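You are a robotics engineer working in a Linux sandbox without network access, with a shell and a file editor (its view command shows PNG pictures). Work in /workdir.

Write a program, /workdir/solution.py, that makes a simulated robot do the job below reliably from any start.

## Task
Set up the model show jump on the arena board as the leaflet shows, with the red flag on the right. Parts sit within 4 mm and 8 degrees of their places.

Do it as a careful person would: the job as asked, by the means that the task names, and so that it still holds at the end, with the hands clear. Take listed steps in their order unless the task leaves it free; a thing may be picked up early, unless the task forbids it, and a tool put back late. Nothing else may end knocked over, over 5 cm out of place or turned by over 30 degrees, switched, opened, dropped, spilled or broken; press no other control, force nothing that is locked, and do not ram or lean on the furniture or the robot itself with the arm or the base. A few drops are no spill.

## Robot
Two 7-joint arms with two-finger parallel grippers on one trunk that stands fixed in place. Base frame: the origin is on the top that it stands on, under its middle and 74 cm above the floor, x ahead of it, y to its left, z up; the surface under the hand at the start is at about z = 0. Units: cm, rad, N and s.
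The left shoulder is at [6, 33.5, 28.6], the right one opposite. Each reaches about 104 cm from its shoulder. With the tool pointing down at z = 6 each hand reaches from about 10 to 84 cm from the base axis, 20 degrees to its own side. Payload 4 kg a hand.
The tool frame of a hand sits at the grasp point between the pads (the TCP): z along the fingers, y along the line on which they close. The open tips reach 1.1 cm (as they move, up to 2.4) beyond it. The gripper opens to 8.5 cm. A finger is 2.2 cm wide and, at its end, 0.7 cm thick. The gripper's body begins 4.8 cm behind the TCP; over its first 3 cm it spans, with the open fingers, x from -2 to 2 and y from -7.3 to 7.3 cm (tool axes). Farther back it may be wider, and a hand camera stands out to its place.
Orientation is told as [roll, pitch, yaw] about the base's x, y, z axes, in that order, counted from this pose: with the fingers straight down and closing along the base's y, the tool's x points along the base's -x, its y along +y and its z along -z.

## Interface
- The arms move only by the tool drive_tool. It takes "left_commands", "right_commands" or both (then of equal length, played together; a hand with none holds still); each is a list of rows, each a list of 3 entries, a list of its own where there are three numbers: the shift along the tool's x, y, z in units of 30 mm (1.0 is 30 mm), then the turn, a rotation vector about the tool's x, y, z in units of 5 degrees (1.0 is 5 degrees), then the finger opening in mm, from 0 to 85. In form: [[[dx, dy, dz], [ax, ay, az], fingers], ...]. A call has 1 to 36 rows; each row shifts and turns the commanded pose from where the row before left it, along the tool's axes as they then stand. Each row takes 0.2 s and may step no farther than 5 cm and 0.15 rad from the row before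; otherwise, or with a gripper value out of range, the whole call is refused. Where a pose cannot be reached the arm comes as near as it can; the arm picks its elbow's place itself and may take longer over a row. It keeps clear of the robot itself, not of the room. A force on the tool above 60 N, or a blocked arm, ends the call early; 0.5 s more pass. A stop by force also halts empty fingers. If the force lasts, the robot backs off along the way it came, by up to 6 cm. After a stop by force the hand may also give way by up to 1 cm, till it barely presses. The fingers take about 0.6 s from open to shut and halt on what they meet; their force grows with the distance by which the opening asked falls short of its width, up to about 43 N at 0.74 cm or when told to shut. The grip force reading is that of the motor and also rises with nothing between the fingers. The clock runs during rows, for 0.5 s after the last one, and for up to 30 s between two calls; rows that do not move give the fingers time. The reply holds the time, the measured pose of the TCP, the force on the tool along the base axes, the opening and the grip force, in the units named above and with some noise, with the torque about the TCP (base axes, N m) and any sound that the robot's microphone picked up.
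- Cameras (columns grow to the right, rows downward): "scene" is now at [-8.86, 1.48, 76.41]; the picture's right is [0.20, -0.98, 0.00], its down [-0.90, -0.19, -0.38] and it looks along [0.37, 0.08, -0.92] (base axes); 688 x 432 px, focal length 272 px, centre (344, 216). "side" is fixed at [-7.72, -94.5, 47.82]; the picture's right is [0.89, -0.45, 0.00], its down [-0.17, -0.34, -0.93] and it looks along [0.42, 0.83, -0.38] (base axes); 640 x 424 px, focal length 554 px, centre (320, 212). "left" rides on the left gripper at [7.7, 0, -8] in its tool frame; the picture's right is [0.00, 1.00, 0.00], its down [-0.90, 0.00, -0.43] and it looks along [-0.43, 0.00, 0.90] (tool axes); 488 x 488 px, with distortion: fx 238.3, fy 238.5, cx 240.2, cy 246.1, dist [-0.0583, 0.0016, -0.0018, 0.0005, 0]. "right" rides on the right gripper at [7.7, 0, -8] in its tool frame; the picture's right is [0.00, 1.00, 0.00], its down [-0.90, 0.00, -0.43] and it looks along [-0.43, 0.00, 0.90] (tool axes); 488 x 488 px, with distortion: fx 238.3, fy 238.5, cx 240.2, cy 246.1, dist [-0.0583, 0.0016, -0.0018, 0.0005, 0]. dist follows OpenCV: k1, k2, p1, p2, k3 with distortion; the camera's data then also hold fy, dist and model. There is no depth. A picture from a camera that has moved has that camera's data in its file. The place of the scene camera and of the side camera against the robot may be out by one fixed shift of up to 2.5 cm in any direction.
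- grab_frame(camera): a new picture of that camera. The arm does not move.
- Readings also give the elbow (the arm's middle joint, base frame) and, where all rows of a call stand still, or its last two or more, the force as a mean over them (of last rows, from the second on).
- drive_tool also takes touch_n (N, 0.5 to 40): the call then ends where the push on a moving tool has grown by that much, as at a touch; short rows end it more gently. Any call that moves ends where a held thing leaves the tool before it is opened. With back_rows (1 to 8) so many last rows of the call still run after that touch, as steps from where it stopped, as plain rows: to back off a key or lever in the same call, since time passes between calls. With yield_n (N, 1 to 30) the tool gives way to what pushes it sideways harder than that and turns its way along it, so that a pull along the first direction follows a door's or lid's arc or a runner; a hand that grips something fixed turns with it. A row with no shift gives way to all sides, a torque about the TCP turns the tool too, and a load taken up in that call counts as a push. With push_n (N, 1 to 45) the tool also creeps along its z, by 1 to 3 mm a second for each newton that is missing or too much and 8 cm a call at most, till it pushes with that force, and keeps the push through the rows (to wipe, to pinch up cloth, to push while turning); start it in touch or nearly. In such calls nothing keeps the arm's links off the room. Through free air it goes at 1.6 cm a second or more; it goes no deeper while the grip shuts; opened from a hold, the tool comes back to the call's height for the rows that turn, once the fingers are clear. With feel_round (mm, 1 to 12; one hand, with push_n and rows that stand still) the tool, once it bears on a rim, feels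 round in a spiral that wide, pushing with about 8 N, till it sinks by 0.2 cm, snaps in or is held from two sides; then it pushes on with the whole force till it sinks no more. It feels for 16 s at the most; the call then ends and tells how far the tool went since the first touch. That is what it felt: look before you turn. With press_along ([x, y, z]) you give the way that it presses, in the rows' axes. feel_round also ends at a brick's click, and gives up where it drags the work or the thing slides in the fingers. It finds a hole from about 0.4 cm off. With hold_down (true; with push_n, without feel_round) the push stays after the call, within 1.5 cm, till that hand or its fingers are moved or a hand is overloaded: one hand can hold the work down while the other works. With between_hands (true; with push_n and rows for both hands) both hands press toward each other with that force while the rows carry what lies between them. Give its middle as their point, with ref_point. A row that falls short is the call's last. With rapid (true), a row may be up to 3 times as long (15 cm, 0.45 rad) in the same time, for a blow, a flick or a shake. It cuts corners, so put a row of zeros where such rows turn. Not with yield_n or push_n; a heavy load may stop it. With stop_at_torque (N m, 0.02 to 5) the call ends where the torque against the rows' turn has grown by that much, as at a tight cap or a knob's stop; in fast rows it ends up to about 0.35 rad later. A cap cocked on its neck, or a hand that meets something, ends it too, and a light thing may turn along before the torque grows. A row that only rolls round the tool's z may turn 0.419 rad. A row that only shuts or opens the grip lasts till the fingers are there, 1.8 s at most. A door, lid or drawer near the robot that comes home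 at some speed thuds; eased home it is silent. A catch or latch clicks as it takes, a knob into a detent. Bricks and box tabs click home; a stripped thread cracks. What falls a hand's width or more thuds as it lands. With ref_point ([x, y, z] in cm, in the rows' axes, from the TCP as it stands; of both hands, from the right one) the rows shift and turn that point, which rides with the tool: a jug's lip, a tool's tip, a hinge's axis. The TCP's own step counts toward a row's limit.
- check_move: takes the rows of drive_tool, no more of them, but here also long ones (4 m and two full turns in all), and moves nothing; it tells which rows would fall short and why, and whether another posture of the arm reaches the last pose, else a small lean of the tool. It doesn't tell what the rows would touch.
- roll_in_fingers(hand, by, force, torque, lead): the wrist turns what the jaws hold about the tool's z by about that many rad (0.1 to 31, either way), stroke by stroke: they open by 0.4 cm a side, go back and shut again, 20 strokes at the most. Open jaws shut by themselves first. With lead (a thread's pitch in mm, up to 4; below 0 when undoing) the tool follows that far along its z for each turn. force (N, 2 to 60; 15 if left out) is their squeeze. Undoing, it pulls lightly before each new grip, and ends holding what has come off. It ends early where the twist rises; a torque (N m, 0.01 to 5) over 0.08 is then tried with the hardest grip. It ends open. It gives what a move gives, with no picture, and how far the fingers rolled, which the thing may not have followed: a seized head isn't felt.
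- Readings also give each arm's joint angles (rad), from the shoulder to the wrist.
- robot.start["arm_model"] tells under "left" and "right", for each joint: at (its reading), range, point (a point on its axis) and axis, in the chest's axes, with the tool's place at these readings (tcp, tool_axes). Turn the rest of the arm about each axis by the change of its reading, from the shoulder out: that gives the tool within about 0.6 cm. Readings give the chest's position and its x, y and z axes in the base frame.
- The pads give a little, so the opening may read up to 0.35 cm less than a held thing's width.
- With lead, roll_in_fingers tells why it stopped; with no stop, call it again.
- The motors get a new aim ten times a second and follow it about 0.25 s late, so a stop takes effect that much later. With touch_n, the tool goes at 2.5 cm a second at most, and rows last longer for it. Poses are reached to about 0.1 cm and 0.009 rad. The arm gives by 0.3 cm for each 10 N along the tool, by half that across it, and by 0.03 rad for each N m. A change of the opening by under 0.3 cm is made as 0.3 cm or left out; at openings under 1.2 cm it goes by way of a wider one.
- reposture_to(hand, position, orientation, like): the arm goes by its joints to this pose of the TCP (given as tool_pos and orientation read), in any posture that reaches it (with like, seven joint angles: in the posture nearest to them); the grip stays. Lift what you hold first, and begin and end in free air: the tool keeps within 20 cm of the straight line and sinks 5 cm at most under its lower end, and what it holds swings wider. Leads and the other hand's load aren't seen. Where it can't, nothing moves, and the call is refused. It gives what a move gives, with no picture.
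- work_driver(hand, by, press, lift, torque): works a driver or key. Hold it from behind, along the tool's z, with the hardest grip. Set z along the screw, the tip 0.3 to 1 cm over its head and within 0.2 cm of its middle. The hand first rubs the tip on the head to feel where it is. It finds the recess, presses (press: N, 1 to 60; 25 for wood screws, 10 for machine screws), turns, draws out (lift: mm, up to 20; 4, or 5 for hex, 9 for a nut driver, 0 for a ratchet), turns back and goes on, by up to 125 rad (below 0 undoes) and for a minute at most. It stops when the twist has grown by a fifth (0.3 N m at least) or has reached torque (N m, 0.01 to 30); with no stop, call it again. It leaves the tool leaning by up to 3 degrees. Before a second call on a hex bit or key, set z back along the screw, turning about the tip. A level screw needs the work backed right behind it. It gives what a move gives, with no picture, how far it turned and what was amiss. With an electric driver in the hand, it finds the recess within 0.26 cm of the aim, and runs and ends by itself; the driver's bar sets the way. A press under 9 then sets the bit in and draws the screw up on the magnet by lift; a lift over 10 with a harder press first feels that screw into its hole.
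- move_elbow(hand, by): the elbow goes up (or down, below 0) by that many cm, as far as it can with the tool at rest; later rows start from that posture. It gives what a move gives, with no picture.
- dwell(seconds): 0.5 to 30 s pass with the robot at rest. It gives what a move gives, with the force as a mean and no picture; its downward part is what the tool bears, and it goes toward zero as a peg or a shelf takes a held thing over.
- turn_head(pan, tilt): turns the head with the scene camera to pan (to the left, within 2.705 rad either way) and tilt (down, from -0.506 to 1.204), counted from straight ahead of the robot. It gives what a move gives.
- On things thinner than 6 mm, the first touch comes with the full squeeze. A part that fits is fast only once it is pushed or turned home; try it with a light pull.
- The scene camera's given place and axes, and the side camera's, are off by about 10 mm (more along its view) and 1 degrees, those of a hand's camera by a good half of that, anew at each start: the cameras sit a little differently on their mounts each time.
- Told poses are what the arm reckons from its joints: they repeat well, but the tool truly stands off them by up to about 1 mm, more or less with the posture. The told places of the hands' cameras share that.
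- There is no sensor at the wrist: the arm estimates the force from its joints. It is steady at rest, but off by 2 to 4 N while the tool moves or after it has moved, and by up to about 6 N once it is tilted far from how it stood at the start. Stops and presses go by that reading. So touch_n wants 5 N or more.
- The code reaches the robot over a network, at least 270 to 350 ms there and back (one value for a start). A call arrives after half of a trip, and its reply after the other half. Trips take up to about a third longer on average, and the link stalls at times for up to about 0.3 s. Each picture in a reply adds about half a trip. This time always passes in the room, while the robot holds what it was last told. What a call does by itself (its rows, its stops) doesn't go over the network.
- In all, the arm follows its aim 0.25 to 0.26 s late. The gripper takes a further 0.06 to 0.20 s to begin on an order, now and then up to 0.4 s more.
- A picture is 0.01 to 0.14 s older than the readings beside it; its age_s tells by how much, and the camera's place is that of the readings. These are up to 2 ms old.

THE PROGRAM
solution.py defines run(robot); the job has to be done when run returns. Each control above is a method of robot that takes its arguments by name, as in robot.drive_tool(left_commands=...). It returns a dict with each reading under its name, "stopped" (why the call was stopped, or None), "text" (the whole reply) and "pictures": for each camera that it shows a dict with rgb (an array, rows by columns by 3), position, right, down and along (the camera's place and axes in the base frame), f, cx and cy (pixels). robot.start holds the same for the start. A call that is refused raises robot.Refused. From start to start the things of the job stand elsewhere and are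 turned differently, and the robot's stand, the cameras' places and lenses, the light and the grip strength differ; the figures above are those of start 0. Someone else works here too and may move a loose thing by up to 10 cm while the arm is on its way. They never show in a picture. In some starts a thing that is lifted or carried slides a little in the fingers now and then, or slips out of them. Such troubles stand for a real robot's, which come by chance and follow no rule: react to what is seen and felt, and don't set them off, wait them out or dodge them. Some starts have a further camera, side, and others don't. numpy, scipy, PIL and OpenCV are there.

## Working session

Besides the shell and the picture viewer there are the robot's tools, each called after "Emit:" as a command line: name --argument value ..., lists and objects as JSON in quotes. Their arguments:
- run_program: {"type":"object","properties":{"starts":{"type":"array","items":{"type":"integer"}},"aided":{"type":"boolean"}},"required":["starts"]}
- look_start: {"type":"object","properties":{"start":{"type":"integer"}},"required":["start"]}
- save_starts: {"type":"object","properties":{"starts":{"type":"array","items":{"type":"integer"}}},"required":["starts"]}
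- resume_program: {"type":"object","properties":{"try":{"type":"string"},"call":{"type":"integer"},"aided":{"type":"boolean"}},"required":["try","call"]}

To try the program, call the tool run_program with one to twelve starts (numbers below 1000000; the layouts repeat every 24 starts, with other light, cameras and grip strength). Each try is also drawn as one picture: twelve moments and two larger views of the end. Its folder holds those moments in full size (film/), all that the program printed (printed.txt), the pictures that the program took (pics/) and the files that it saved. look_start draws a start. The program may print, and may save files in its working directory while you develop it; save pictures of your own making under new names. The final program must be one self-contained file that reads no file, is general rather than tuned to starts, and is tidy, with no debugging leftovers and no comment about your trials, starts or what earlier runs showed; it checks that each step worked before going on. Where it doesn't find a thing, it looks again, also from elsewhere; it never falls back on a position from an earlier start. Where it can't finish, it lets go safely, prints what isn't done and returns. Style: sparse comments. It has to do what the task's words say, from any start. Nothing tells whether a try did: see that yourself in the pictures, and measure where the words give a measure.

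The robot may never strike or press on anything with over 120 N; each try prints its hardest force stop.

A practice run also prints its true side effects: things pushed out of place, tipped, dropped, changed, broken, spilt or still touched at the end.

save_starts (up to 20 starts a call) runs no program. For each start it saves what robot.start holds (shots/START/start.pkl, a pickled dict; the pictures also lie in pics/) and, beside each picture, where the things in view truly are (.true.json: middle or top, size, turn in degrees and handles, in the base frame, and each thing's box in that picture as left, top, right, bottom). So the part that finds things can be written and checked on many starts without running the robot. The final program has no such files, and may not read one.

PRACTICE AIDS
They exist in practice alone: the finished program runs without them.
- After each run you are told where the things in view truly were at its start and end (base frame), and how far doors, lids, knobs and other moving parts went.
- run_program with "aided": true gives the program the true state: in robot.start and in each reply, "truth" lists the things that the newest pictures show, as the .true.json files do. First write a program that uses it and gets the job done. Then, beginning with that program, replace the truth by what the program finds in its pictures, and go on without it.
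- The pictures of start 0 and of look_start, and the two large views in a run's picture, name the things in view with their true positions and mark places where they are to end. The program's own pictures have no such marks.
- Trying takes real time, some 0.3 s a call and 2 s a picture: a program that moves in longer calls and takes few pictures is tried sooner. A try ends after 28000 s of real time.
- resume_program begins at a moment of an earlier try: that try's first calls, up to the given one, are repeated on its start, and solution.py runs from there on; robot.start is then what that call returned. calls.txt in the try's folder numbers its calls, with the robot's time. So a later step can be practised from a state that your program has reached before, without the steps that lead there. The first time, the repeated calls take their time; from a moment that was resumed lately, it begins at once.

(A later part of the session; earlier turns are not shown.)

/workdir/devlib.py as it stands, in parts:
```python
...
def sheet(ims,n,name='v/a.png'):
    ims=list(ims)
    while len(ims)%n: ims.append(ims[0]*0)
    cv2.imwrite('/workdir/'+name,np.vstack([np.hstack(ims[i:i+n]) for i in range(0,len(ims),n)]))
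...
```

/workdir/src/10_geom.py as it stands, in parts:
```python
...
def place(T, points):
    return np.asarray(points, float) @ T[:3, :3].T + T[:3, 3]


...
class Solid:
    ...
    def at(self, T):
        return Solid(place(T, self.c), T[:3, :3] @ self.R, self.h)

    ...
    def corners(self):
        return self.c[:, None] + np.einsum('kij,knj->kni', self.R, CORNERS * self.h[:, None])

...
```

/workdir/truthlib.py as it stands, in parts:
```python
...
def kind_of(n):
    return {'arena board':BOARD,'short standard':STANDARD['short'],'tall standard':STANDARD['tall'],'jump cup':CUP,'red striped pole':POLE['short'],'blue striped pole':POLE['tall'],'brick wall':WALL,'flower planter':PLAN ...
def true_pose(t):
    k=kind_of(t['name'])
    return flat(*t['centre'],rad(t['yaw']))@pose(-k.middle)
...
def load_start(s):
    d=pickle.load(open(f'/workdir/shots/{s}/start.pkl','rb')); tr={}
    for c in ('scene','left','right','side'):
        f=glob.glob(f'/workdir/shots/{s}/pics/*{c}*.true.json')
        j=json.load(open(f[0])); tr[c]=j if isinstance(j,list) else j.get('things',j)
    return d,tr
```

```bash
cd /workdir; cat src/50_spot.py; cat devlib.py truthlib.py
```

```text
# ---------------------------------------------------------------- spotting things by colour and shape

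def ramp(x, low, high):
    return np.clip((x - low) / (high - low), 0, 1)


def colour_maps(view, board=None):
    """How well each pixel fits each of COLOURS, judged against the bench's wood."""
    log = np.log(cv2.GaussianBlur(view.rgb, (0, 0), 0.6) + 4)
    u, v, light = log[..., 0] - log[..., 1], log[..., 2] - log[..., 1], log[..., 1]
    wood = (u > 0.08) & (u < 0.42) & (v < -0.2) & (light > 4)
    if not wood.any():
        return np.zeros(wood.shape + (len(COLOURS),), np.float32)
    bench = wood if board is None else wood & ~silhouette(view, board)
    bench = bench if bench.sum() > 2000 else wood
    u, v = u - np.median(u[bench]), v - np.median(v[bench])
    near = [cv2.blur(cv2.blur(a.astype(np.float32), (61, 61)), (61, 61)) for a in (light * wood, wood)]
    light = light - (near[0] + 0.02 * np.median(light[wood])) / (near[1] + 0.02)
    grey = v - u
    red = ramp(u + 0.3 * v, 0.09, 0.19) * ramp(u, -0.02, 0.08)
    green = ramp(-u - v, 0.06, 0.2) * ramp(-u, 0.08, 0.18) * ramp(-light, 0, 0.2)
    blue = ramp(grey - 0.3 * light, 0.58, 0.76) * ramp(v, 0.3, 0.45)
    pale = ramp(grey + 0.25 * np.maximum(light, 0), 0.22, 0.36)
    white = pale * ramp(light, -0.5, -0.2)
    black = ramp(0.4 * ramp(grey, 0.1, 0.4) - light, 0.5, 0.8) * (1 - red) * (1 - green) * (1 - ramp(grey, 0.6, 0.8))
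    wood = (1 - red) * (1 - green) * (1 - pale) * (1 - black)
    board = ramp(-cv2.GaussianBlur(u + 0.25 * v, (0, 0), 1.2), 0.015, 0.04)
    return np.dstack([red, green, blue, white, black, wood * board, wood * (1 - board), wood, 1 - wood]).astype('f')


def silhouette(view, solid):
    mask = np.zeros(view.size[::-1], np.uint8)
    lines = place(inv(view.T), box_lines(solid)).reshape(-1, 12, 2, 3)
    t = np.linspace(0, 1, 12)[:, None, None, None]
    points = (lines[:, :, 0] * (1 - t) + lines[:, :, 1] * t).transpose(1, 0, 2, 3).reshape(len(lines), -1, 3)
    for p, uv in zip(points, view.pixels(points)):
        if (p[:, 2] > 0.5).sum() > 2:
            cv2.fillConvexPoly(mask, cv2.convexHull(np.rint(uv[p[:, 2] > 0.5]).astype(np.int32)), 1)
    return mask > 0


def agreement(view, kind, poses, colour=None):
    """For each pose, the pixels that the thing would fill, those in clear view and those of the right colour."""
    chosen = slice(None) if colour is None else kind.colours == colour
    M = (inv(view.T) @ np.reshape(poses, (-1, 4, 4))).astype('f')
    turn = M[:, :3, :3].transpose(0, 2, 1)
    p = kind.points[chosen].astype('f') @ turn + M[:, None, :3, 3]
    facing = -(kind.areas[chosen].astype('f') @ turn * p).sum(2)
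    area = np.maximum(facing, 0) * view.f[0] ** 2 / np.maximum(p[..., 2], 3) ** 3
    uv = view.pixels(p)
    u, v = np.rint(np.clip(uv, 0, view.size - 1)).astype(int).transpose(2, 0, 1)
    clear = area * (view.inside(uv) & view.clear[v, u] & (p[..., 2] > 3))
    return area.sum(1), clear.sum(1), (clear * view.colours[v, u, kind.colours[chosen]]).sum(1)


def merit(view, kind, poses):
    batches = [agreement(view, kind, poses[i:i + 1500]) for i in range(0, len(poses), 1500)]
    whole, clear, right = np.concatenate(batches, 1)
    return right - 0.45 * clear


def turned(poses, centres, moves):
    """Each pose after each level move (dx, dy, turn about its centre)."""
    R = turns(Z, moves[:, 2])
    T = np.tile(np.eye(4), (len(poses), len(moves), 1, 1))
    T[..., :3, :3] = R @ poses[:, None, :3, :3]
    T[..., :3, 3] = np.einsum('mij,nj->nmi', R, poses[:, :3, 3] - centres) + centres[:, None] + moves * [1, 1, 0]
    return T


def climb(view, kind, poses, keep, steps):
    """Slides and turns the best few unlike poses until their colours fit best."""
    starts, best = [], poses[np.argsort(-merit(view, kind, poses))[:300]]
    for T in best:
        if len(starts) < keep and all(unlike(kind, T, other, 1.5 * steps[0]) for other in starts):
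            starts.append(T)
    poses = np.array(starts)
    moves = np.array(list(itertools.product((0, -1, 1), repeat=3))) * [1, 1, 1.3 / max(kind.radius, 4)]
    for step in steps:
        tried = turned(poses, poses[:, :3, :3] @ kind.middle + poses[:, :3, 3], moves * step)
        merits = merit(view, kind, tried.reshape(-1, 4, 4)).reshape(len(poses), -1)
        poses = tried[np.arange(len(poses)), merits.argmax(1)]
    return poses, merits.max(1)


def unlike(kind, A, B, by):
    """Whether two poses put some corner of the thing farther apart than by."""
    corners = place(A, kind.corners)
    return all(np.abs(corners - place(B @ S, kind.corners)).max() > by for S in kind.alike)


def settle(view, kind, T, blocks, slack=1.0, lean=0.004):
    """Fits a thing that rests near T to the picture's edges; gives its pose and how well it fits."""
    middle = place(T, kind.middle)
    scale = view.f[0] / np.linalg.norm(middle - view.eye)

    def moved(x):
        return pose(middle) @ nudge(x) @ pose(-middle) @ T

    sigma = [slack, slack, 0.1 + 10 * lean, lean, lean, 1.5 * slack / max(kind.radius, 4)]
    reaches = np.maximum(np.array([0.7, 0.45, 0.3, 0.15, 0, 0]) * min(slack * scale, 14), [2.5, 2.5, 2, 2, 1.5, 1.5])
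    fit = fit_edges([(view, kind.shape, blocks)], lambda x: [inv(view.T) @ moved(x)], sigma, reaches)
    return moved(fit.x), fit.score[0]


def best_fit(view, kind, poses, blocks, slack):
    """Of several rough poses, the one whose edges and colours fit best once settled."""
    fits = [settle(view, kind, T, blocks, slack) for T in poses]
    merits = merit(view, kind, np.array([T for T, _ in fits]))
    best = np.argmax([edges + m / max(merits.max(), 1e-6) for (_, edges), m in zip(fits, merits)])
    return fits[best]


def looks_right(view, kind, T, shown):
    """Whether that share of the thing is in clear view, and each of its colours where it should be."""
    (whole,), (clear,), (right,) = agreement(view, kind, T)
    if clear < max(shown * whole, 25) or right < 0.66 * clear:
        return False
    parts = [agreement(view, kind, T, colour) for colour in set(kind.colours)]
    return all(good[0] > 0.4 * seen[0] - 3 for _, seen, good in parts)


def level_poses(xs, ys, yaws):
    moves = np.array(list(itertools.product(xs, ys, yaws)), float)
    return turned(np.eye(4)[None], np.zeros((1, 3)), moves)[0]


def bench_grid(step, reach=90):
    span = np.arange(-reach, reach + 1, step)
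    grid = np.array(list(itertools.product(span, span, [0.0])))
    return grid[(np.linalg.norm(grid, axis=1) < reach) & (grid[:, 0] > -30)]


def colour_at(view, points, colour):
    """A colour's fit at points; 0 where they are out of clear view."""
    p = place(inv(view.T), points)
    uv = view.pixels(p)
    u, v = np.moveaxis(np.rint(np.clip(uv, 0, view.size - 1)).astype(int), -1, 0)
    clear = view.inside(uv) & view.clear[v, u] & (p[..., 2] > 3)
    return clear if colour is None else clear * view.colours[v, u, COLOURS.index(colour)]


def find_board(view, blocks):
    grid = bench_grid(2.5, 70)
    grid = grid[colour_at(view, grid + BOARD_TOP * Z, 'board') > 0.3]
    if not len(grid):
        return None
    poses = np.concatenate([pose(p) @ level_poses([0], [0], rad(np.arange(0, 180, 10))) for p in grid])
    poses, merits = climb(view, BOARD, poses, 3, (1.5, 1.5, 0.8, 0.5))
    poses = [T @ S for T in poses[merits > 0.7 * merits.max()] for S in QUARTERS[::2]]
    if not poses:
        return None
    T, score = max((settle(view, BOARD, T, blocks, 1.5) for T in poses), key=lambda fit: fit[1])
    return T if score > 0.5 else None


def best_border(view, poses, outer, inner):
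    """The pose with the most pairs of points that have bench wood at the outer and none at the inner."""
    counts = []
    for batch in np.array_split(poses, len(poses) // 3000 + 1):
        a, b = (points @ batch[:, :3, :3].transpose(0, 2, 1) + batch[:, None, :3, 3] for points in (outer, inner))
        counts.append((colour_at(view, a, 'wood') * colour_at(view, b, 'other') - colour_at(view, b, 'wood')).sum(1))
    counts = np.concatenate(counts)
    return poses[counts.argmax()], counts.max()


def find_house(view):
    """The house wall runs along the bench's far edge."""
    poses = level_poses([0], np.arange(30, 110, 1.0), [0])
    poses = np.concatenate([flat(0, 0, 0, rad(turn)) @ poses for turn in range(-170, -9)])
    line = np.outer(np.arange(-110, 111, 2.5), X)
    T, count = best_border(view, poses, line - 1.5 * Y, line + 1.5 * Y)
    return T if count > 6 else None


def find_leaflet(view, house, blocks):
    poses = house @ level_poses(np.arange(-80, 80, 1.5), np.arange(-42, -13, 1.5), rad(np.arange(-30, 31, 3)))
    up = LEAFLET.solid.R[0, :, 2]
    foot = np.outer(np.arange(-20, 21, 2.5), X)
    sides = [(s * 21.5 * X + t * up, s * 1.5 * X) for s in (1, -1) for t in np.arange(1, 14, 1.5)]
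    outer = np.vstack([foot - 2 * Y] + [p + out for p, out in sides])
    inner = np.vstack([foot + 1.2 * up] + [p - out for p, out in sides])
    T, count = best_border(view, poses, outer, inner)
    return settle(view, LEAFLET, T, blocks, 1.0)[0] if count > 8 else None


def spot_parts(view, kinds, levels, allowed, blocks, fallen=()):
    """Parts that account for coloured patches in clear view, as (kind, pose), the largest first."""
    found = []
    for colour in sorted({colour for kind in kinds for colour, _ in kind.marks}):
        mask = (view.colours[..., COLOURS.index(colour)] > 0.5) & view.clear
        _, _, stats, centres = cv2.connectedComponentsWithStats(mask.astype(np.uint8))
        for area, centre in zip(stats[1:, cv2.CC_STAT_AREA], centres[1:]):
            ground = view.on_level(centre, 2.0)[0]
            size = area * (np.linalg.norm(ground - view.eye) / view.f[0]) ** 2
            if area < 4 or not 0.25 < size < 400 or not allowed(ground):
                continue
            for kind in kinds:
                poses = patch_poses(view, kind, colour, centre, levels(ground), kind in fallen)
                if not len(poses):
                    continue
                whole = agreement(view, kind, poses, COLOURS.index(colour))[0]
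                poses = poses[(area < 1.8 * whole + 10) & (area > 0.03 * whole)]
                if len(poses):
                    keep = 10 if kind in fallen else 4
                    poses, merits = climb(view, kind, poses, keep, (1.4, 1.4, 0.7, 0.7, 0.35))
                    if looks_right(view, kind, poses[merits.argmax()], 0.4):
                        found.append((merits.max(), kind, poses[merits > 0.7 * merits.max()]))
    parts = []
    for _, kind, poses in sorted(found, key=lambda f: -f[0]):
        shown = 0.8 if kind.radius < 4 else 0.45
        poses = [T for T in poses if looks_right(view, kind, T, shown)]
        if poses:
            T, edges = best_fit(view, kind, poses + rivals(kind, poses[0]), blocks, 0.7)
            if edges > 0.4 and looks_right(view, kind, T, shown) and (kind.radius > 4 or alone(view, kind, T)):
                parts.append((kind, T))
                view.clear &= ~silhouette(view, kind.solid.at(T).grown(0.25))
    return parts


def alone(view, kind, T):
    """Whether bare wood lies round a small thing, so that it is no piece of a larger one."""
    solid = kind.solid.at(T)
    ring = silhouette(view, solid.grown(1.3)) & ~silhouette(view, solid.grown(0.5))
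    clear = ring & view.clear
    return clear.sum() > 0.6 * ring.sum() and view.colours[clear, COLOURS.index('other')].mean() < 0.16


def rivals(kind, T):
    """Poses that fill nearly the same outline."""
    middle = pose(place(T, kind.middle))
    turns_by = [np.pi] if kind is CUP else [np.pi / 6, np.pi / 3] if kind in STANDARD.values() and T[2, 2] > 0.9 else []
    return [middle @ flat(0, 0, 0, turn) @ inv(middle) @ T for turn in turns_by]


def patch_poses(view, kind, colour, pixel, levels, fallen):
    """Poses that would put one of a kind's marks at a pixel."""
    poses = [np.zeros((0, 4, 4))]
    yaws = np.arange(0, 2 * np.pi, min(0.39, 1.4 / kind.radius))
    for mark in (np.array(at, float) for c, at in kind.marks if c == colour):
        for R, level in itertools.product(kind.rests if fallen else UPRIGHT,
                                          levels + kind.levels if fallen else kind.levels or levels):
            T = kind.resting(R, level)
            at = place(T, mark)
            T = shifted(T, view.on_level(pixel, at[2])[0] - at)
            poses.append(turned(T[None], place(T, mark)[None], np.outer(yaws, Z))[0])
    return np.concatenate(poses)
import pickle,time,glob,json,sys
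for _f in sorted(glob.glob('/workdir/src/[0-9]*.py')): exec(compile(open(_f).read(),_f,'exec'))
np.set_printoptions(precision=3,suppress=True,linewidth=160)
def tool_of(st,h): return pose(st[h+'_tool_pos'],Rotation.from_euler('xyz',st[h+'_orientation']).as_matrix()@DOWN)
def overlay(view,items,centre=None,half=None,size=600,gamma=1.0,flip=True,blocks=None):
    """items: (shape,T,colour)"""
    pts=[shown_edges(view,s,inv(view.T)@T,None if blocks is None else blocks.at(inv(view.T)))[1] for s,T,c in items]
    allp=np.vstack(pts) if pts else np.zeros((0,2))
    if centre is None: centre=(allp.min(0)+allp.max(0))/2 if len(allp) else view.size/2
    if half is None: half=np.ptp(allp,axis=0).max()/2+12 if len(allp) else 200
    k=size/(2*half); s=-1 if flip else 1
    A=np.array([[s*k,0,size/2-s*k*centre[0]],[0,s*k,size/2-s*k*centre[1]]])
    im=cv2.warpAffine((255*(view.rgb[...,::-1]/255)**gamma).astype(np.uint8),A,(size,size),flags=cv2.INTER_CUBIC)
    for p,(sh,T,c) in zip(pts,items):
        for u in p@A[:,:2].T+A[:,2]: cv2.circle(im,(int(u[0]*16),int(u[1]*16)),16,c,-1,cv2.LINE_AA,4)
    return im
def sheet(ims,n,name='v/a.png'):
    ims=list(ims)
    while len(ims)%n: ims.append(ims[0]*0)
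    cv2.imwrite('/workdir/'+name,np.vstack([np.hstack(ims[i:i+n]) for i in range(0,len(ims),n)]))
def rectify(view,T,a,b,k,ticks=1.0,gamma=1.0):
    """plane z=0 of T; a,b spans of x,y; y up"""
    xs=np.arange(a[0],a[1],1/k); ys=np.arange(b[1],b[0],-1/k)
    A,B=np.meshgrid(xs,ys)
    uv=view.project(place(T,np.stack([A,B,0*A],-1))).astype(np.float32)
    im=cv2.remap((255*(view.rgb[...,::-1]/255)**gamma).astype(np.uint8),uv[...,0],uv[...,1],cv2.INTER_CUBIC)
    for x in np.arange(np.ceil(a[0]/ticks),a[1]/ticks)*ticks:
        c=int(round((x-a[0])*k)); 
        if c<im.shape[1]: im[::4,c]=(255,0,255); cv2.putText(im,'%g'%x,(c,10),0,.35,(255,0,0))
    for y in np.arange(np.ceil(b[0]/ticks),b[1]/ticks)*ticks:
        c=int(round((b[1]-y)*k)); 
        if c<im.shape[0]: im[c,::4]=(255,0,255); cv2.putText(im,'%g'%y,(0,c),0,.35,(255,0,0))
    return im
from devlib import *
from scipy.optimize import least_squares
def kind_of(n):
    return {'arena board':BOARD,'short standard':STANDARD['short'],'tall standard':STANDARD['tall'],'jump cup':CUP,'red striped pole':POLE['short'],'blue striped pole':POLE['tall'],'brick wall':WALL,'flower planter':PLANTER,'white flag':FLAG[-1],'red flag':FLAG[1]}.get(n)
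def true_pose(t):
    k=kind_of(t['name'])
    return flat(*t['centre'],rad(t['yaw']))@pose(-k.middle)
def robot_solids(st,kin,cam):
    out=[TRUNK]
    for h in HANDS:
        T=tool_of(st,h); w=st[h+'_grip_width']
        out+=[kin[h].base]
        out+=[(finger_solid(w)+PALM).at(T)] if h==cam else [hand_solid(w).at(T),kin[h].links(np.array(st[h+'_joint angles']))]
    return join(out)
def kin_of(d):
    chest=pose(d['chest position'],np.array(d['chest axes']).T)
    return {h:Kinematics(d['arm_model'][h],chest) for h in HANDS}
def load_start(s):
    d=pickle.load(open(f'/workdir/shots/{s}/start.pkl','rb')); tr={}
    for c in ('scene','left','right','side'):
        f=glob.glob(f'/workdir/shots/{s}/pics/*{c}*.true.json')
        j=json.load(open(f[0])); tr[c]=j if isinstance(j,list) else j.get('things',j)
    return d,tr
```

```bash
cd /workdir; cat src/explore2.py; cat solution.py | head -150; cat m1.py; cat t_spot.py
```

```text
import pickle
class Bot:
    def __init__(s, robot):
        s.r, s.last, s.log = robot, robot.start, []
        d = robot.start
        chest = pose(d['chest position'], np.array(d['chest axes']).T)
        s.k = {h: Kinematics(d['arm_model'][h], chest) for h in HANDS}
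        s.cmd = {h: s.pose(h) for h in HANDS}
        s.grip = {h: 85.0 for h in HANDS}
    def pose(s, h):
        return pose(s.last[h + '_tool_pos'], Rotation.from_euler('xyz', s.last[h + '_orientation']).as_matrix() @ DOWN)
    def q(s, h): return np.array(s.last[h + '_joint angles'])
    def report(s, h, tag, t0, q=None):
        T, C = s.pose(h), s.cmd[h]
        print(tag, h, C[:3, 3].round(1), 'dt %.1f' % (s.last['clock'] - t0), 'err', (T[:3, 3] - C[:3, 3]).round(2), np.degrees(rotvec(T[:3, :3] @ C[:3, :3].T)).round(2), s.q(h).round(2), '' if q is None else 'dq %.3f' % np.abs(q - s.q(h)).max(), s.last['stopped'] or '')
    def line(s, h, T, step=3.0, grip=None, **kw):
        A = s.cmd[h]; t0 = s.last['clock']
        if grip is not None: s.grip[h] = grip
        n = int(max(1, np.ceil(apart(A, T) / step), np.ceil(angle(A, T) / 0.12)))
        P = [between(A, T, i / n) for i in range(n + 1)]
        rows = [[((inv(a) @ b)[:3, 3] / 3).tolist(), (np.degrees(rotvec((inv(a) @ b)[:3, :3])) / 5).tolist(), s.grip[h]] for a, b in zip(P, P[1:])]
        s.last = s.r.drive_tool(**{h + '_commands': rows}, **kw)
        s.cmd[h] = T
        s.report(h, 'line', t0)
    def repost(s, h, T, T2=None):
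        best = None
        for sw in (0, 0.4, -0.4, 0.8, -0.8):
            q, room = s.k[h].solve([T, T if T2 is None else T2], sw)
            if room.min() > 0.3: best = q[0]; break
        if best is None: print('no posture', T[:3, 3]); return False
        t0 = s.last['clock']
        try:
            s.last = s.r.reposture_to(hand=h, position=T[:3, 3].tolist(), orientation=Rotation.from_matrix(T[:3, :3] @ DOWN).as_euler('xyz').tolist(), like=best.tolist())
        except s.r.Refused as e:
            print('refused', e); return False
        s.cmd[h] = T
        s.report(h, 'repost', t0, best)
        return True
    def snap(s, cam, name):
        r = s.r.grab_frame(camera=cam)
        s.log.append(dict(name=name, cam=cam, pic=r['pictures'][cam], state={k: v for k, v in s.last.items() if k not in ('pictures', 'truth')}, truth=r.get('truth')))
    def view(s, h, name, target, dist, az, tilt, up=0.15, safe=26):
        R = spin(Z * rad(az)) @ spin(-Y * rad(tilt - 25.6)) @ DOWN
        along, down = R @ [-0.433, 0, 0.901], R @ [-0.901, 0, -0.433]
        T = pose(np.array(target) - dist * (along - up * down) - R @ [7.7, 0, -8], R)
        U = shifted(T, Z * max(0, safe - T[2, 3]))
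        if s.cmd[h][2, 3] < safe: s.line(h, shifted(s.cmd[h], Z * (safe - s.cmd[h][2, 3])), step=4)
        if s.repost(h, U, T):
            if apart(U, T) > 0.01: s.line(h, T)
            s.snap(h, name)
    def save(s): pickle.dump(s.log, open('log.pkl', 'wb'))
"""Builds the model show jump on the arena board, in the leaflet's order. Units: cm, rad, N."""
import itertools
from types import SimpleNamespace

import cv2
import numpy as np
from scipy import ndimage
from scipy.spatial.transform import Rotation

X, Y, Z = np.eye(3)
DOWN = np.diag([-1.0, 1.0, -1.0])
HANDS = ('left', 'right')
rad = np.radians


class Trouble(Exception):
    """A step didn't work; the caller may look again and retry."""


# ---------------------------------------------------------------- geometry

def pose(p=(0, 0, 0), R=np.eye(3)):
    T = np.eye(4)
    T[:3, :3], T[:3, 3] = R, p
    return T


def spin(vector):
    return Rotation.from_rotvec(vector).as_matrix()


def flat(x, y, z=0.0, yaw=0.0):
    return pose((x, y, z), spin(Z * yaw))


def inv(T):
    return pose(-T[:3, :3].T @ T[:3, 3], T[:3, :3].T)


def shifted(T, by):
    return pose(T[:3, 3] + by, T[:3, :3])


def place(T, points):
    return np.asarray(points, float) @ T[:3, :3].T + T[:3, 3]


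def rotvec(R):
    return Rotation.from_matrix(R).as_rotvec()


def angle(A, B):
    return np.linalg.norm(rotvec(A[:3, :3].T @ B[:3, :3]))


def apart(A, B):
    return np.linalg.norm(A[:3, 3] - B[:3, 3])


def heading(T):
    return np.arctan2(T[1, 0], T[0, 0])


def unit(v):
    return v / np.maximum(np.linalg.norm(v, axis=-1, keepdims=True), 1e-12)


def between(A, B, t):
    turn = rotvec(A[:3, :3].T @ B[:3, :3])
    return pose(A[:3, 3] + t * (B[:3, 3] - A[:3, 3]), A[:3, :3] @ spin(turn * t))


CORNERS = np.array(list(itertools.product((-1.0, 1.0), repeat=3)))


class Solid:
    """A union of boxes, each with a centre, axes and half sizes."""

    def __init__(self, c, R, h):
        self.c, self.R, self.h = c, R, h

    def __add__(self, other):
        return join([self, other])

    def at(self, T):
        return Solid(place(T, self.c), T[:3, :3] @ self.R, self.h)

    def grown(self, by):
        return Solid(self.c, self.R, self.h + by)

    def corners(self):
        return self.c[:, None] + np.einsum('kij,knj->kni', self.R, CORNERS * self.h[:, None])

    def local(self, points):
        return np.einsum('nki,kij->nkj', points[:, None] - self.c, self.R)

    def holds(self, points):
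        return (np.abs(self.local(points)) <= self.h).all(2).any(1)

    def hides(self, eye, points, slack=0.04):
        """Whether the sight line from the eye to each point passes through a box."""
        start = self.local(eye[None])
        way = self.local(points) - start
        way[np.abs(way) < 1e-9] = 1e-9
        a, b = (-self.h - start) / way, (self.h - start) / way
        enter, leave = np.minimum(a, b).max(2), np.maximum(a, b).min(2)
        depth = np.minimum(leave, 1) - np.maximum(enter, 0)
        return (depth * np.linalg.norm(points - eye, axis=1)[:, None] > slack).any(1)

    def gap(self, other, far=6.0):
        """A lower bound on the distance to another solid; below 0 where they overlap."""
        d = other.c - self.c[:, None]
        reach = np.linalg.norm(self.h, axis=1)[:, None] + np.linalg.norm(other.h, axis=1)
        i, j = np.nonzero(np.linalg.norm(d, axis=2) < reach + far)
        if not len(i):
            return far
        A, B = self.R[i].transpose(0, 2, 1), other.R[j].transpose(0, 2, 1)
        axes = np.concatenate([A, B, np.cross(A[:, :, None], B[:, None]).reshape(-1, 9, 3)], 1)
        axes = unit(axes)
        gaps = (np.abs(axes @ d[i, j][..., None]) - np.abs(axes @ self.R[i]) @ self.h[i][..., None]
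                - np.abs(axes @ other.R[j]) @ other.h[j][..., None])[..., 0]
        gaps[np.linalg.norm(axes, axis=2) < 0.5] = -np.inf
        return min(far, gaps.max(1).min())


def join(solids):
    return Solid(*(np.concatenate([getattr(s, key) for s in solids]) for key in 'cRh'))


def box(x, y, z):
    """A box from its spans; a single number is a width about 0."""
    spans = np.array([(-s / 2, s / 2) if np.isscalar(s) else sorted(s) for s in (x, y, z)], float)
    return Solid(spans.mean(1)[None], np.eye(3)[None], np.ptp(spans, axis=1)[None] / 2)


def beam(a, b, width, depth=None, side=X):
    a, b = np.asarray(a, float), np.asarray(b, float)
    z = unit(b - a)
    y = np.cross(z, side)
    y = unit(y if np.linalg.norm(y) > 1e-3 else np.cross(z, Y))
    return box(width, depth or width, np.linalg.norm(b - a)).at(
        pose((a + b) / 2, np.column_stack([np.cross(y, z), y, z])))


def drum(radius, z, x=0.0, y=0.0):
    return join([box(2 * radius, 0.83 * radius, z).at(flat(x, y, 0, k * np.pi / 4)) for k in range(4)])


# ---------------------------------------------------------------- the robot's shape and reach

from devlib import *
L=pickle.load(open('runs/006_start16/log.pkl','rb'))
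def board_shape(g):
    sx,sy,sw,wl,ww,px,py,pl,pw,fy,bl,bw=g
    lines=[outline(bl,bw,1.8),outline(wl,(fy-ww/2,fy+ww/2),1.8)]
    for s in (1,-1):
        lines+=[outline((s*sx-sw/2,s*sx+sw/2),(y-sw/2,y+sw/2),1.8) for y in (fy,sy)]
        lines+=[outline((s*px-pl/2,s*px+pl/2),(py-pw/2,py+pw/2),1.8)]
    return np.vstack(lines)
g=np.array([13.5,6.2,2.1,18.2,2.4,5,-5.5,6.2,2.4,0,33,18.])
B=flat(31,2,0,rad(-90))
mounts={}
for h in ('right','left'):
    ls=[l for l in L if l['cam']==h and l['name'] in('board','socket')]
    views=[View(l['pic']) for l in ls]
    sh=Shape(box(33,18,(0,1.79)),0.4,creased=box(1,1,1).at(flat(0,0,0.9)),lines=board_shape(g))
    sights=[(v,sh,(finger_solid(8.5)+PALM).grown(0.6).at(tool_of(l['state'],h))) for v,l in zip(views,ls)]
    r=fit_edges(sights,lambda x:[inv(v.told@nudge(x))@B@flat(x[6],x[7],x[9],x[8]) for v in views],[.6]*3+[.012]*3+[.3,.3,.02,.03],[20,14,10,7,5,3,2,2,1.5])
    print(h,r.x[:3],np.degrees(r.x[3:6]),r.x[6:],r.spread,np.round(r.score,2))
    mounts[h]=nudge(r.x); Bh=B@flat(r.x[6],r.x[7],r.x[9],r.x[8])
    for v in views: v.T=v.told@mounts[h]
    # per-line offsets in the board plane
    if h=='right':
        lines=board_shape(g); acc={}
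        for v,m in zip(views,r.found):
            P=place(inv(Bh),v.on_level(m.uv,1.8+r.x[9]))
            for i,(a,b) in enumerate(lines):
                ax=0 if abs(a[0]-b[0])<1e-6 else 1
                sel=(np.abs(m.p[:,ax]-a[ax])<1e-6)&(m.p[:,1-ax]>min(a[1-ax],b[1-ax]))&(m.p[:,1-ax]<max(a[1-ax],b[1-ax]))&(m.weight>0.5)
                if sel.sum()>2: acc.setdefault((i,'xy'[ax],round(a[ax],2)),[]).append(np.median(P[sel,ax]))
        for k,v in sorted(acc.items()): print(k,np.round(np.median(v),3),np.round(v,2))
        sheet([overlay(v,[(sh,Bh,(0,0,255))]) for v in (views[2],views[6],views[9])],3)
pickle.dump(mounts,open('mounts16.pkl','wb'))
from truthlib import *
SM=pickle.load(open('startmounts.pkl','rb'))
ims=[]
for s in (map(int,sys.argv[1:]) if sys.argv[1:] else range(24)):
    d,tr=load_start(s); kin=kin_of(d); c='scene'
    v=View(d['pictures'][c],SM[s,c]); rob=robot_solids(d,kin,c).grown(0.6)
    t0=time.time()
    v.colours=colour_maps(v); v.clear=~silhouette(v,rob)
    import copy; v0=copy.copy(v); v0.clear=v.clear.copy()
    B=find_board(v,rob); t1=time.time(); H=find_house(v); Lf=find_leaflet(v,H,rob); t2=time.time(); H=H@flat((inv(H)@Lf)[0,3],0)
    v.clear&=~silhouette(v,LEAFLET.solid.at(Lf).grown(0.7))
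    tb=true_pose([t for t in tr[c] if 'board' in t['name']][0])
    print(s,'board',None if B is None else '%.2f %.1f'%(apart(B,tb),np.degrees(angle(B,tb))),'leaf',Lf[:2,3].round(1),round(np.degrees(heading(Lf))),'house',(inv(Lf)@H)[1,3].round(1),round(np.degrees(heading(inv(Lf)@H))),'t %.1f %.1f'%(t1-t0,t2-t1),end=' ')
    t0=time.time()
    ps=spot_parts(v,list(KIT),lambda p:[0.0],lambda p:np.linalg.norm(p)<85 and abs(place(inv(H),p)[0])<72 and place(inv(H),p)[1]<0,rob)
    ts=[(kind_of(t['name']),true_pose(t)) for t in tr[c] if kind_of(t['name']) in KIT]; used=set(); msg=[]
    for k,T in ps:
        m=[(np.linalg.norm(place(T,k.middle)-place(U,k.middle)),i) for i,(kk,U) in enumerate(ts) if kk is k]
        if m and min(m)[0]<2.5:
            e,i=min(m); used.add(i); a=np.degrees(min(angle(T@S,ts[i][1]) for S in k.alike))
            if e>0.7 or a>12: msg.append('%s(%.1f,%.0f)'%(k.name,e,a))
        else: msg.append('FALSE %s %s'%(k.name,T[:2,3].round()))
    print('t %.1f'%(time.time()-t0),len(ps),msg,'MISS',[k.name for i,(k,U) in enumerate(ts) if i not in used])
    im=v.rgb[...,::-1].astype(np.uint8).copy()
    for k,T in ps+[(BOARD,B),(LEAFLET,Lf)]:
        if T is not None:
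            for u in shown_edges(v,k.shape,inv(v.T)@T,None)[1]: im[int(round(u[1])),int(round(u[0]))]=(255,255,0)
    for u in v.project(place(H,np.outer(np.arange(-70,70,2),X))): cv2.circle(im,(int(u[0]),int(u[1])),1,(255,0,255))
    ims.append(im)
sheet(ims[:6],3)
```

View /workdir/start0/pics/000_scene.png

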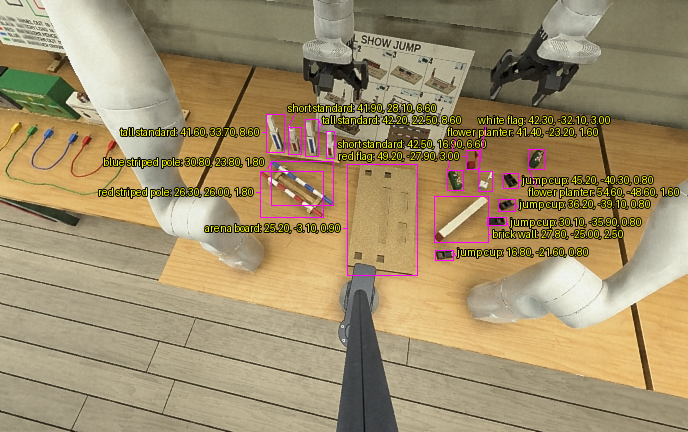

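```bash
cd /workdir; cat > t_lay.py <<'E'
from truthlib import *
ims=[]
for s in range(24):
    d,tr=load_start(s)
    things={}
    for c in tr:
        for t in tr[c]:
            if 'centre' in t: things[(t['name'],tuple(np.round(t['centre'],0)))]=t
    im=np.full((330,330,3),255,np.uint8); k=2.0
    P=lambda p:(int(165-k*p[1]),int(230-k*p[0]))
    for t in things.values():
        kd=kind_of(t['name'])
        if kd is None: continue
        col={'board':(0,150,200),'wall':(0,0,160),'planter':(0,160,0),'cup':(0,0,0)}.get(kd.name,(255,0,0) if 'stand' in kd.name else (255,0,255) if 'pole' in kd.name else (0,0,255))
        for c in kd.solid.at(true_pose(t)).corners():
            cv2.polylines(im,[cv2.convexHull(np.array([P(p) for p in c]))],True,col,1)
        if kd is BOARD: cv2.circle(im,P(place(true_pose(t),[0,-6,0])),2,(0,160,0),-1)
    for p in ((6,33),(6,-33),(0,0)): cv2.circle(im,P(p),10,(120,120,120),1)
    cv2.putText(im,'%d n=%d side=%s'%(s,len(things),'side' in d['pictures']),(3,14),0,.45,(0,0,0)); im[:,0]=0; im[0]=0
    ims.append(im)
sheet(ims,6)
d,tr=load_start(0); print(d.keys()); print(tr['scene'][:3]); print(d['arm_model']['left'])
E
python t_lay.py; cat runs/008_start16/printed.txt | head -70
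```

```text
dict_keys(['stopped', 'text', 'clock', 'left_tool_pos', 'left_orientation', 'left_contact_force', 'left_torque', 'left_grip_width', 'left_grasp_force', 'left_joint angles', 'left_elbow', 'right_tool_pos', 'right_orientation', 'right_contact_force', 'right_torque', 'right_grip_width', 'right_grasp_force', 'right_joint angles', 'right_elbow', 'chest position', 'chest axes', 'head pan, tilt', 'pictures', 'arm_model'])
[{'name': 'arena board', 'centre': [25.2, -3.1, 0.9], 'size': [33.0, 18.0, 1.8], 'yaw': 4.0, 'tilt': 0, 'foot_top_z': [0.0, 1.8], 'box': [347, 164, 417, 275]}, {'name': 'short standard', 'centre': [41.9, 28.1, 6.6], 'size': [2.0, 2.0, 12.2], 'yaw': -87.0, 'tilt': 0, 'foot_top_z': [0.5, 12.7], 'box': [288, 127, 301, 154]}, {'name': 'jump cup', 'centre': [30.1, -35.9, 0.8], 'size': [4.3, 2.2, 1.6], 'yaw': 102.0, 'tilt': 0, 'foot_top_z': [0.0, 1.6], 'box': [487, 217, 506, 225]}]
{'at': [-0.00716, 0.37507, -0.64298, 1.6249, 0.23632, 1.21859, 2.45603], 'range': [[-3.05433, 3.05433], [-2.19911, 2.19911], [-3.05433, 3.05433], [0.03491, 2.53073], [-3.05433, 3.05433], [-2.04204, 2.04204], [-3.05433, 3.05433]], 'point': [[6.0, 33.0, -12.83], [6.0, 33.54, 0.0], [13.7, 34.23, 19.58], [21.05, 33.77, 39.29], [35.88, 20.89, 32.28], [43.58, 14.59, 28.65], [43.59, 14.56, 11.9]], 'axis': [[0.0, 0.0, -1.0], [-0.0071, 1.0, 0.0], [0.3663, 0.0026, 0.9305], [0.5522, 0.8043, -0.2196], [0.728, -0.5935, -0.3431], [0.6319, 0.775, 0.0002], [0.0016, -0.0011, -1.0]], 'slides': [False, False, False, False, False, False, False], 'tcp': [43.62, 14.54, -2.3], 'tool_axes': [[-1.0, -0.0014, -0.0016], [-0.0014, 1.0, -0.0011], [0.0016, -0.0011, -1.0]]}
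repost left [46.9 24.  26. ] dt 4.7 err [-0.03 -0.02 -0.05] [-0.18  0.22 -0.1 ] [ 0.17  0.31 -0.05  1.64  0.01  1.19  1.31] dq 0.052 
line left [46.9 24.  20. ] dt 1.7 err [-0.04  0.04  0.  ] [-0.17 -0.12 -0.21] [ 0.17  0.37 -0.06  1.76  0.02  1.    1.31]  
line left [46.9 24.  11.6] dt 2.1 err [ 0.03 -0.03 -0.07] [-0.11 -0.   -0.21] [ 0.2   0.51 -0.02  1.88  0.01  0.75  1.31]  
line left [46.9 24.  11.6] dt 1.5 err [-0.02  0.    0.01] [-0.17 -0.12 -0.21] [ 0.2   0.5  -0.02  1.88  0.01  0.75  1.32]  
   grip [46.88, 24.0, 11.61] F [0.9, 0.5, 0.6] T [-0.03, 0.05, 0.02] 1.4 31.9 [] head pan, tilt: [0.003, 1.066]
line left [46.9 24.  16.6] dt 1.3 err [-0.03  0.05  0.05] [-0.23 -0.12 -0.1 ] [ 0.19  0.42 -0.03  1.82  0.01  0.9   1.32]  
   lift [46.87, 24.05, 16.65] F [0.6, -0.7, -1.1] T [0.06, 0.06, -0.01] 1.4 32.0 [] head pan, tilt: [0.003, 1.066]
   truth [('short standard', [46.5, 35.2, 6.6], -88.0, 0), ('short standard', [46.9, 24.1, 11.6], -88.0, 0)]
line left [38.  2. 22.] dt 3.1 err [ 0.02 -0.07 -0.02] [-0.11 -0.12 -0.1 ] [ 0.68  0.41 -0.13  1.64  0.06  1.1   0.72]  
repost right [38.  -3.7 21.6] dt 9.9 err [-0.06 -0.01 -0.01] [-0.1   0.09 -0.13] [ 0.07  0.47 -0.01  2.25 -1.4   1.05 -0.49] dq 0.014 
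line right [ 38.  -18.7  29.6] dt 2.5 err [0.   0.01 0.04] [-0.21  0.09 -0.24] [-0.24  0.31  0.16  2.09 -0.97  1.44 -0.67]  
repost right [ 40. -35.  30.] dt 7.5 err [ 0.04  0.03 -0.02] [ 0.    0.11 -0.18] [-0.11  0.1  -0.05  1.78  0.    1.26  1.62] dq 0.051 
line left [31.  15.5 16. ] dt 2.1 err [ 0.03  0.04 -0.07] [ 0.17 -0.11  0.18] [ 0.53  0.22 -0.09  2.17  0.03  0.76  0.92]  
line left [31.  15.5 13.4] dt 1.0 err [ 0.03 -0.04 -0.08] [ 0.29 -0.11  0.18] [ 0.54  0.28 -0.09  2.21  0.05  0.66  0.91]  
line left [31.  15.5 11.2] dt 3.8 err [ 0.02 -0.06  0.48] [ 0.17 -0.11  0.18] [ 0.54  0.32 -0.09  2.23  0.06  0.6   0.9 ]  stopped in row 12 (left hand): the force on the tool changed by as much as was asked; the commanded pose now lies on the row's line, as far along as the tool got
   down [31.02, 15.44, 11.68] F [0.7, 0.9, 2.7] T [-0.17, -0.05, 0.1] 1.4 31.6 [] stopped in row 12 (left hand): the force on the tool changed by as much as was asked; the commanded 
   truth [('short standard', [46.5, 35.2, 6.6], -88.0, 0), ('short standard', [31.0, 15.5, 6.7], -90.0, 0)]
   truth [('arena board', [31.0, 2.0, 0.9], -90.0, 0)]
line left [31.  15.5 11.8] dt 1.6 err [ 0.02 -0.05 -0.04] [ 0.17 -0.11  0.18] [ 0.54  0.31 -0.09  2.23  0.06  0.6   0.9 ]  
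   relieved [31.02, 15.45, 11.79] F [0.7, 1.4, 0.7] T [-0.27, -0.09, 0.07] 1.4 32.1 [] head pan, tilt: [0.003, 1.066]
   truth [('arena board', [31.0, 2.0, 0.9], -90.0, 0)]
line left [31.  15.5 11.8] dt 1.9 err [ 0.04 -0.06  0.05] [ 0.17 -0.11  0.18] [ 0.54  0.31 -0.09  2.23  0.06  0.61  0.9 ]  
line left [31.  15.5 19.8] dt 1.5 err [ 0.04 -0.04  0.06] [0.   0.   0.13] [ 0.51  0.14 -0.11  2.09  0.02  0.91  0.94]  
   truth [('short standard', [46.5, 35.2, 6.6], -88.0, 0), ('short standard', [31.0, 15.5, 6.7], -90.0, 0)]
repost left [30. 50. 30.] dt 5.1 err [ 0.    0.03 -0.01] [ 0.23 -0.11  0.13] [-0.35 -0.02  0.26  1.91  0.01  1.25  2.18] dq 0.268 
repost right [ 31.5 -33.7  18. ] dt 5.4 err [0.03 0.   0.  ] [-0.13  0.22  0.22] [-0.01  0.07  0.02  2.26  0.    0.82  0.1 ] dq 0.023 
line right [ 31.5 -33.7   9. ] dt 1.6 err [-0.07 -0.01  0.01] [-0.13  0.28  0.22] [-0.02  0.31  0.02  2.41 -0.01  0.42  0.12]  
line right [ 31.5 -33.7   2.4] dt 1.9 err [-0.03  0.05 -0.05] [-0.02  0.23  0.22] [-0.03  0.55  0.01  2.48 -0.02  0.13  0.12]  
line right [ 31.5 -33.7   2.4] dt 1.7 err [-0.04  0.05  0.  ] [-0.02  0.23  0.22] [-0.02  0.54  0.01  2.48 -0.02  0.13  0.12]  
   grip [31.46, -33.65, 2.45] F [-1.0, 0.0, 1.8] T [-0.07, -0.18, 0.09] 4.28 31.8 [] head pan, tilt: [0.003, 1.066]
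line right [ 31.5 -33.7   5.4] dt 1.0 err [-0.02  0.02  0.07] [-0.12  0.11  0.22] [-0.02  0.43  0.01  2.45 -0.02  0.26  0.12]  
   truth [('jump cup', [20.1, -19.8, 0.8], -61.0, 0), ('jump cup', [44.6, -5.9, 0.8], -56.0, 0), ('jump cup', [41.3, -37.2, 0.8], 103.0, 0), ('jump cup', [31.5, -33.7, 3.8], -86.0, 0)]
line right [ 31.5 -33.7  20. ] dt 2.3 err [-0.04 -0.03  0.03] [-0.13  0.22  0.22] [-0.01  0.02  0.02  2.22  0.    0.9   0.1 ]  
line right [31.  14.4 20. ] dt 4.3 err [ 0.08  0.01 -0.07] [-0.17 -0.17  0.09] [ 0.93  0.64 -0.27  1.32  0.18  1.2  -1.22]  
line right [31.  14.4 15.6] dt 1.2 err [ 0.04 -0.05 -0.09] [-0.11 -0.17  0.09] [ 0.92  0.69 -0.29  1.4   0.21  1.08 -1.24]  
line right [31.  14.4 10. ] dt 6.9 err [0.07 0.   0.51] [-0.11 -0.17  0.09] [ 0.93  0.76 -0.27  1.45  0.23  0.96 -1.26]  stopped in row 28 (right hand): the force on the tool changed by as much as was asked; the commanded pose now lies on the row's line, as far along as the tool got
   down [31.07, 14.45, 10.56] F [0.1, -1.0, 2.0] T [0.13, 0.09, 0.2] 4.28 31.6 [] stopped in row 28 (right hand): the force on the tool changed by as much as was asked; the commanded
   truth [('jump cup', [20.1, -19.8, 0.8], -61.0, 0), ('jump cup', [44.6, -5.9, 0.8], -56.0, 0), ('jump cup', [41.3, -37.2, 0.8], 103.0, 0), ('jump cup', [31.0, 14.6, 8.9], -90.0, 0)]
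   truth [('short standard', [46.5, 35.2, 6.6], -88.0, 0), ('short standard', [31.0, 15.6, 6.7], -90.0, 0)]
line right [31.  14.4 10.6] dt 2.0 err [0.07 0.01 0.  ] [-0.11 -0.17  0.09] [ 0.93  0.76 -0.27  1.45  0.23  0.96 -1.26]  
line right [31.  14.4 18.6] dt 1.4 err [0.06 0.01 0.01] [ 0.   -0.23  0.09] [ 0.92  0.66 -0.29  1.35  0.19  1.16 -1.23]  
   truth [('jump cup', [20.1, -19.8, 0.8], -61.0, 0), ('jump cup', [44.6, -5.9, 0.8], -56.0, 0), ('jump cup', [41.3, -37.2, 0.8], 103.0, 0), ('jump cup', [31.0, 14.5, 8.9], -90.0, 0)]
line right [31.  14.4 24.6] dt 1.7 err [ 0.05 -0.07  0.1 ] [ 0.   -0.29  0.09] [ 0.92  0.6  -0.29  1.24  0.17  1.32 -1.21]  
repost right [ 43.  -11.1  24. ] dt 8.0 err [-0.02  0.02  0.02] [ 0.02 -0.11 -0.21] [ 0.49  0.35 -0.06  1.65  0.02  1.14  1.19] dq 0.058 
line right [ 43.  -11.1  10. ] dt 1.8 err [0.01 0.02 0.01] [ 0.02 -0.11 -0.21] [ 0.51  0.55 -0.04  1.86  0.03  0.73  1.18]  
line right [ 43.  -11.1   2.6] dt 1.9 err [ 0.03 -0.02 -0.03] [ 0.02 -0.11 -0.21] [ 0.51  0.7  -0.04  1.91  0.05  0.53  1.17]  
line right [ 43.  -11.1   2.6] dt 1.5 err [ 0.   -0.03 -0.02] [ 0.04 -0.23 -0.21] [ 0.51  0.7  -0.03  1.92  0.05  0.52  1.17]  
   grip [43.03, -11.16, 2.63] F [0.2, -1.2, 0.5] T [0.25, 0.04, 0.09] 2.09 31.8 [] head pan, tilt: [0.003, 1.066]
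line right [ 43.  -11.1   5.6] dt 1.2 err [ 0.   -0.03 -0.01] [-0.07 -0.25 -0.21] [ 0.52  0.64 -0.02  1.9   0.02  0.6   1.19]  
   truth [('white flag', [43.2, -12.1, 6.0], -80.0, 0), ('red flag', [58.2, -29.8, 3.0], 46.0, 0)]
line right [ 43.  -11.1  27.6] dt 2.9 err [ 0.   -0.05  0.04] [-0.07 -0.25 -0.21] [ 0.49  0.32 -0.06  1.57  0.02  1.25  1.19]  
repost right [42. -4. 32.] dt 5.1 err [0.02 0.01 0.  ] [-0.21 -0.08  0.  ] [-0.04  0.4  -0.04  2.07 -1.34  1.28  2.44] dq 0.042 
repost left [42.   2.5 39.3] dt 10.3 err [ 0.01 -0.02  0.03] [ 0.17 -0.17 -0.22] [ 0.09  0.23  0.02  1.91 -1.22  1.29 -1.07] dq 0.023 
```

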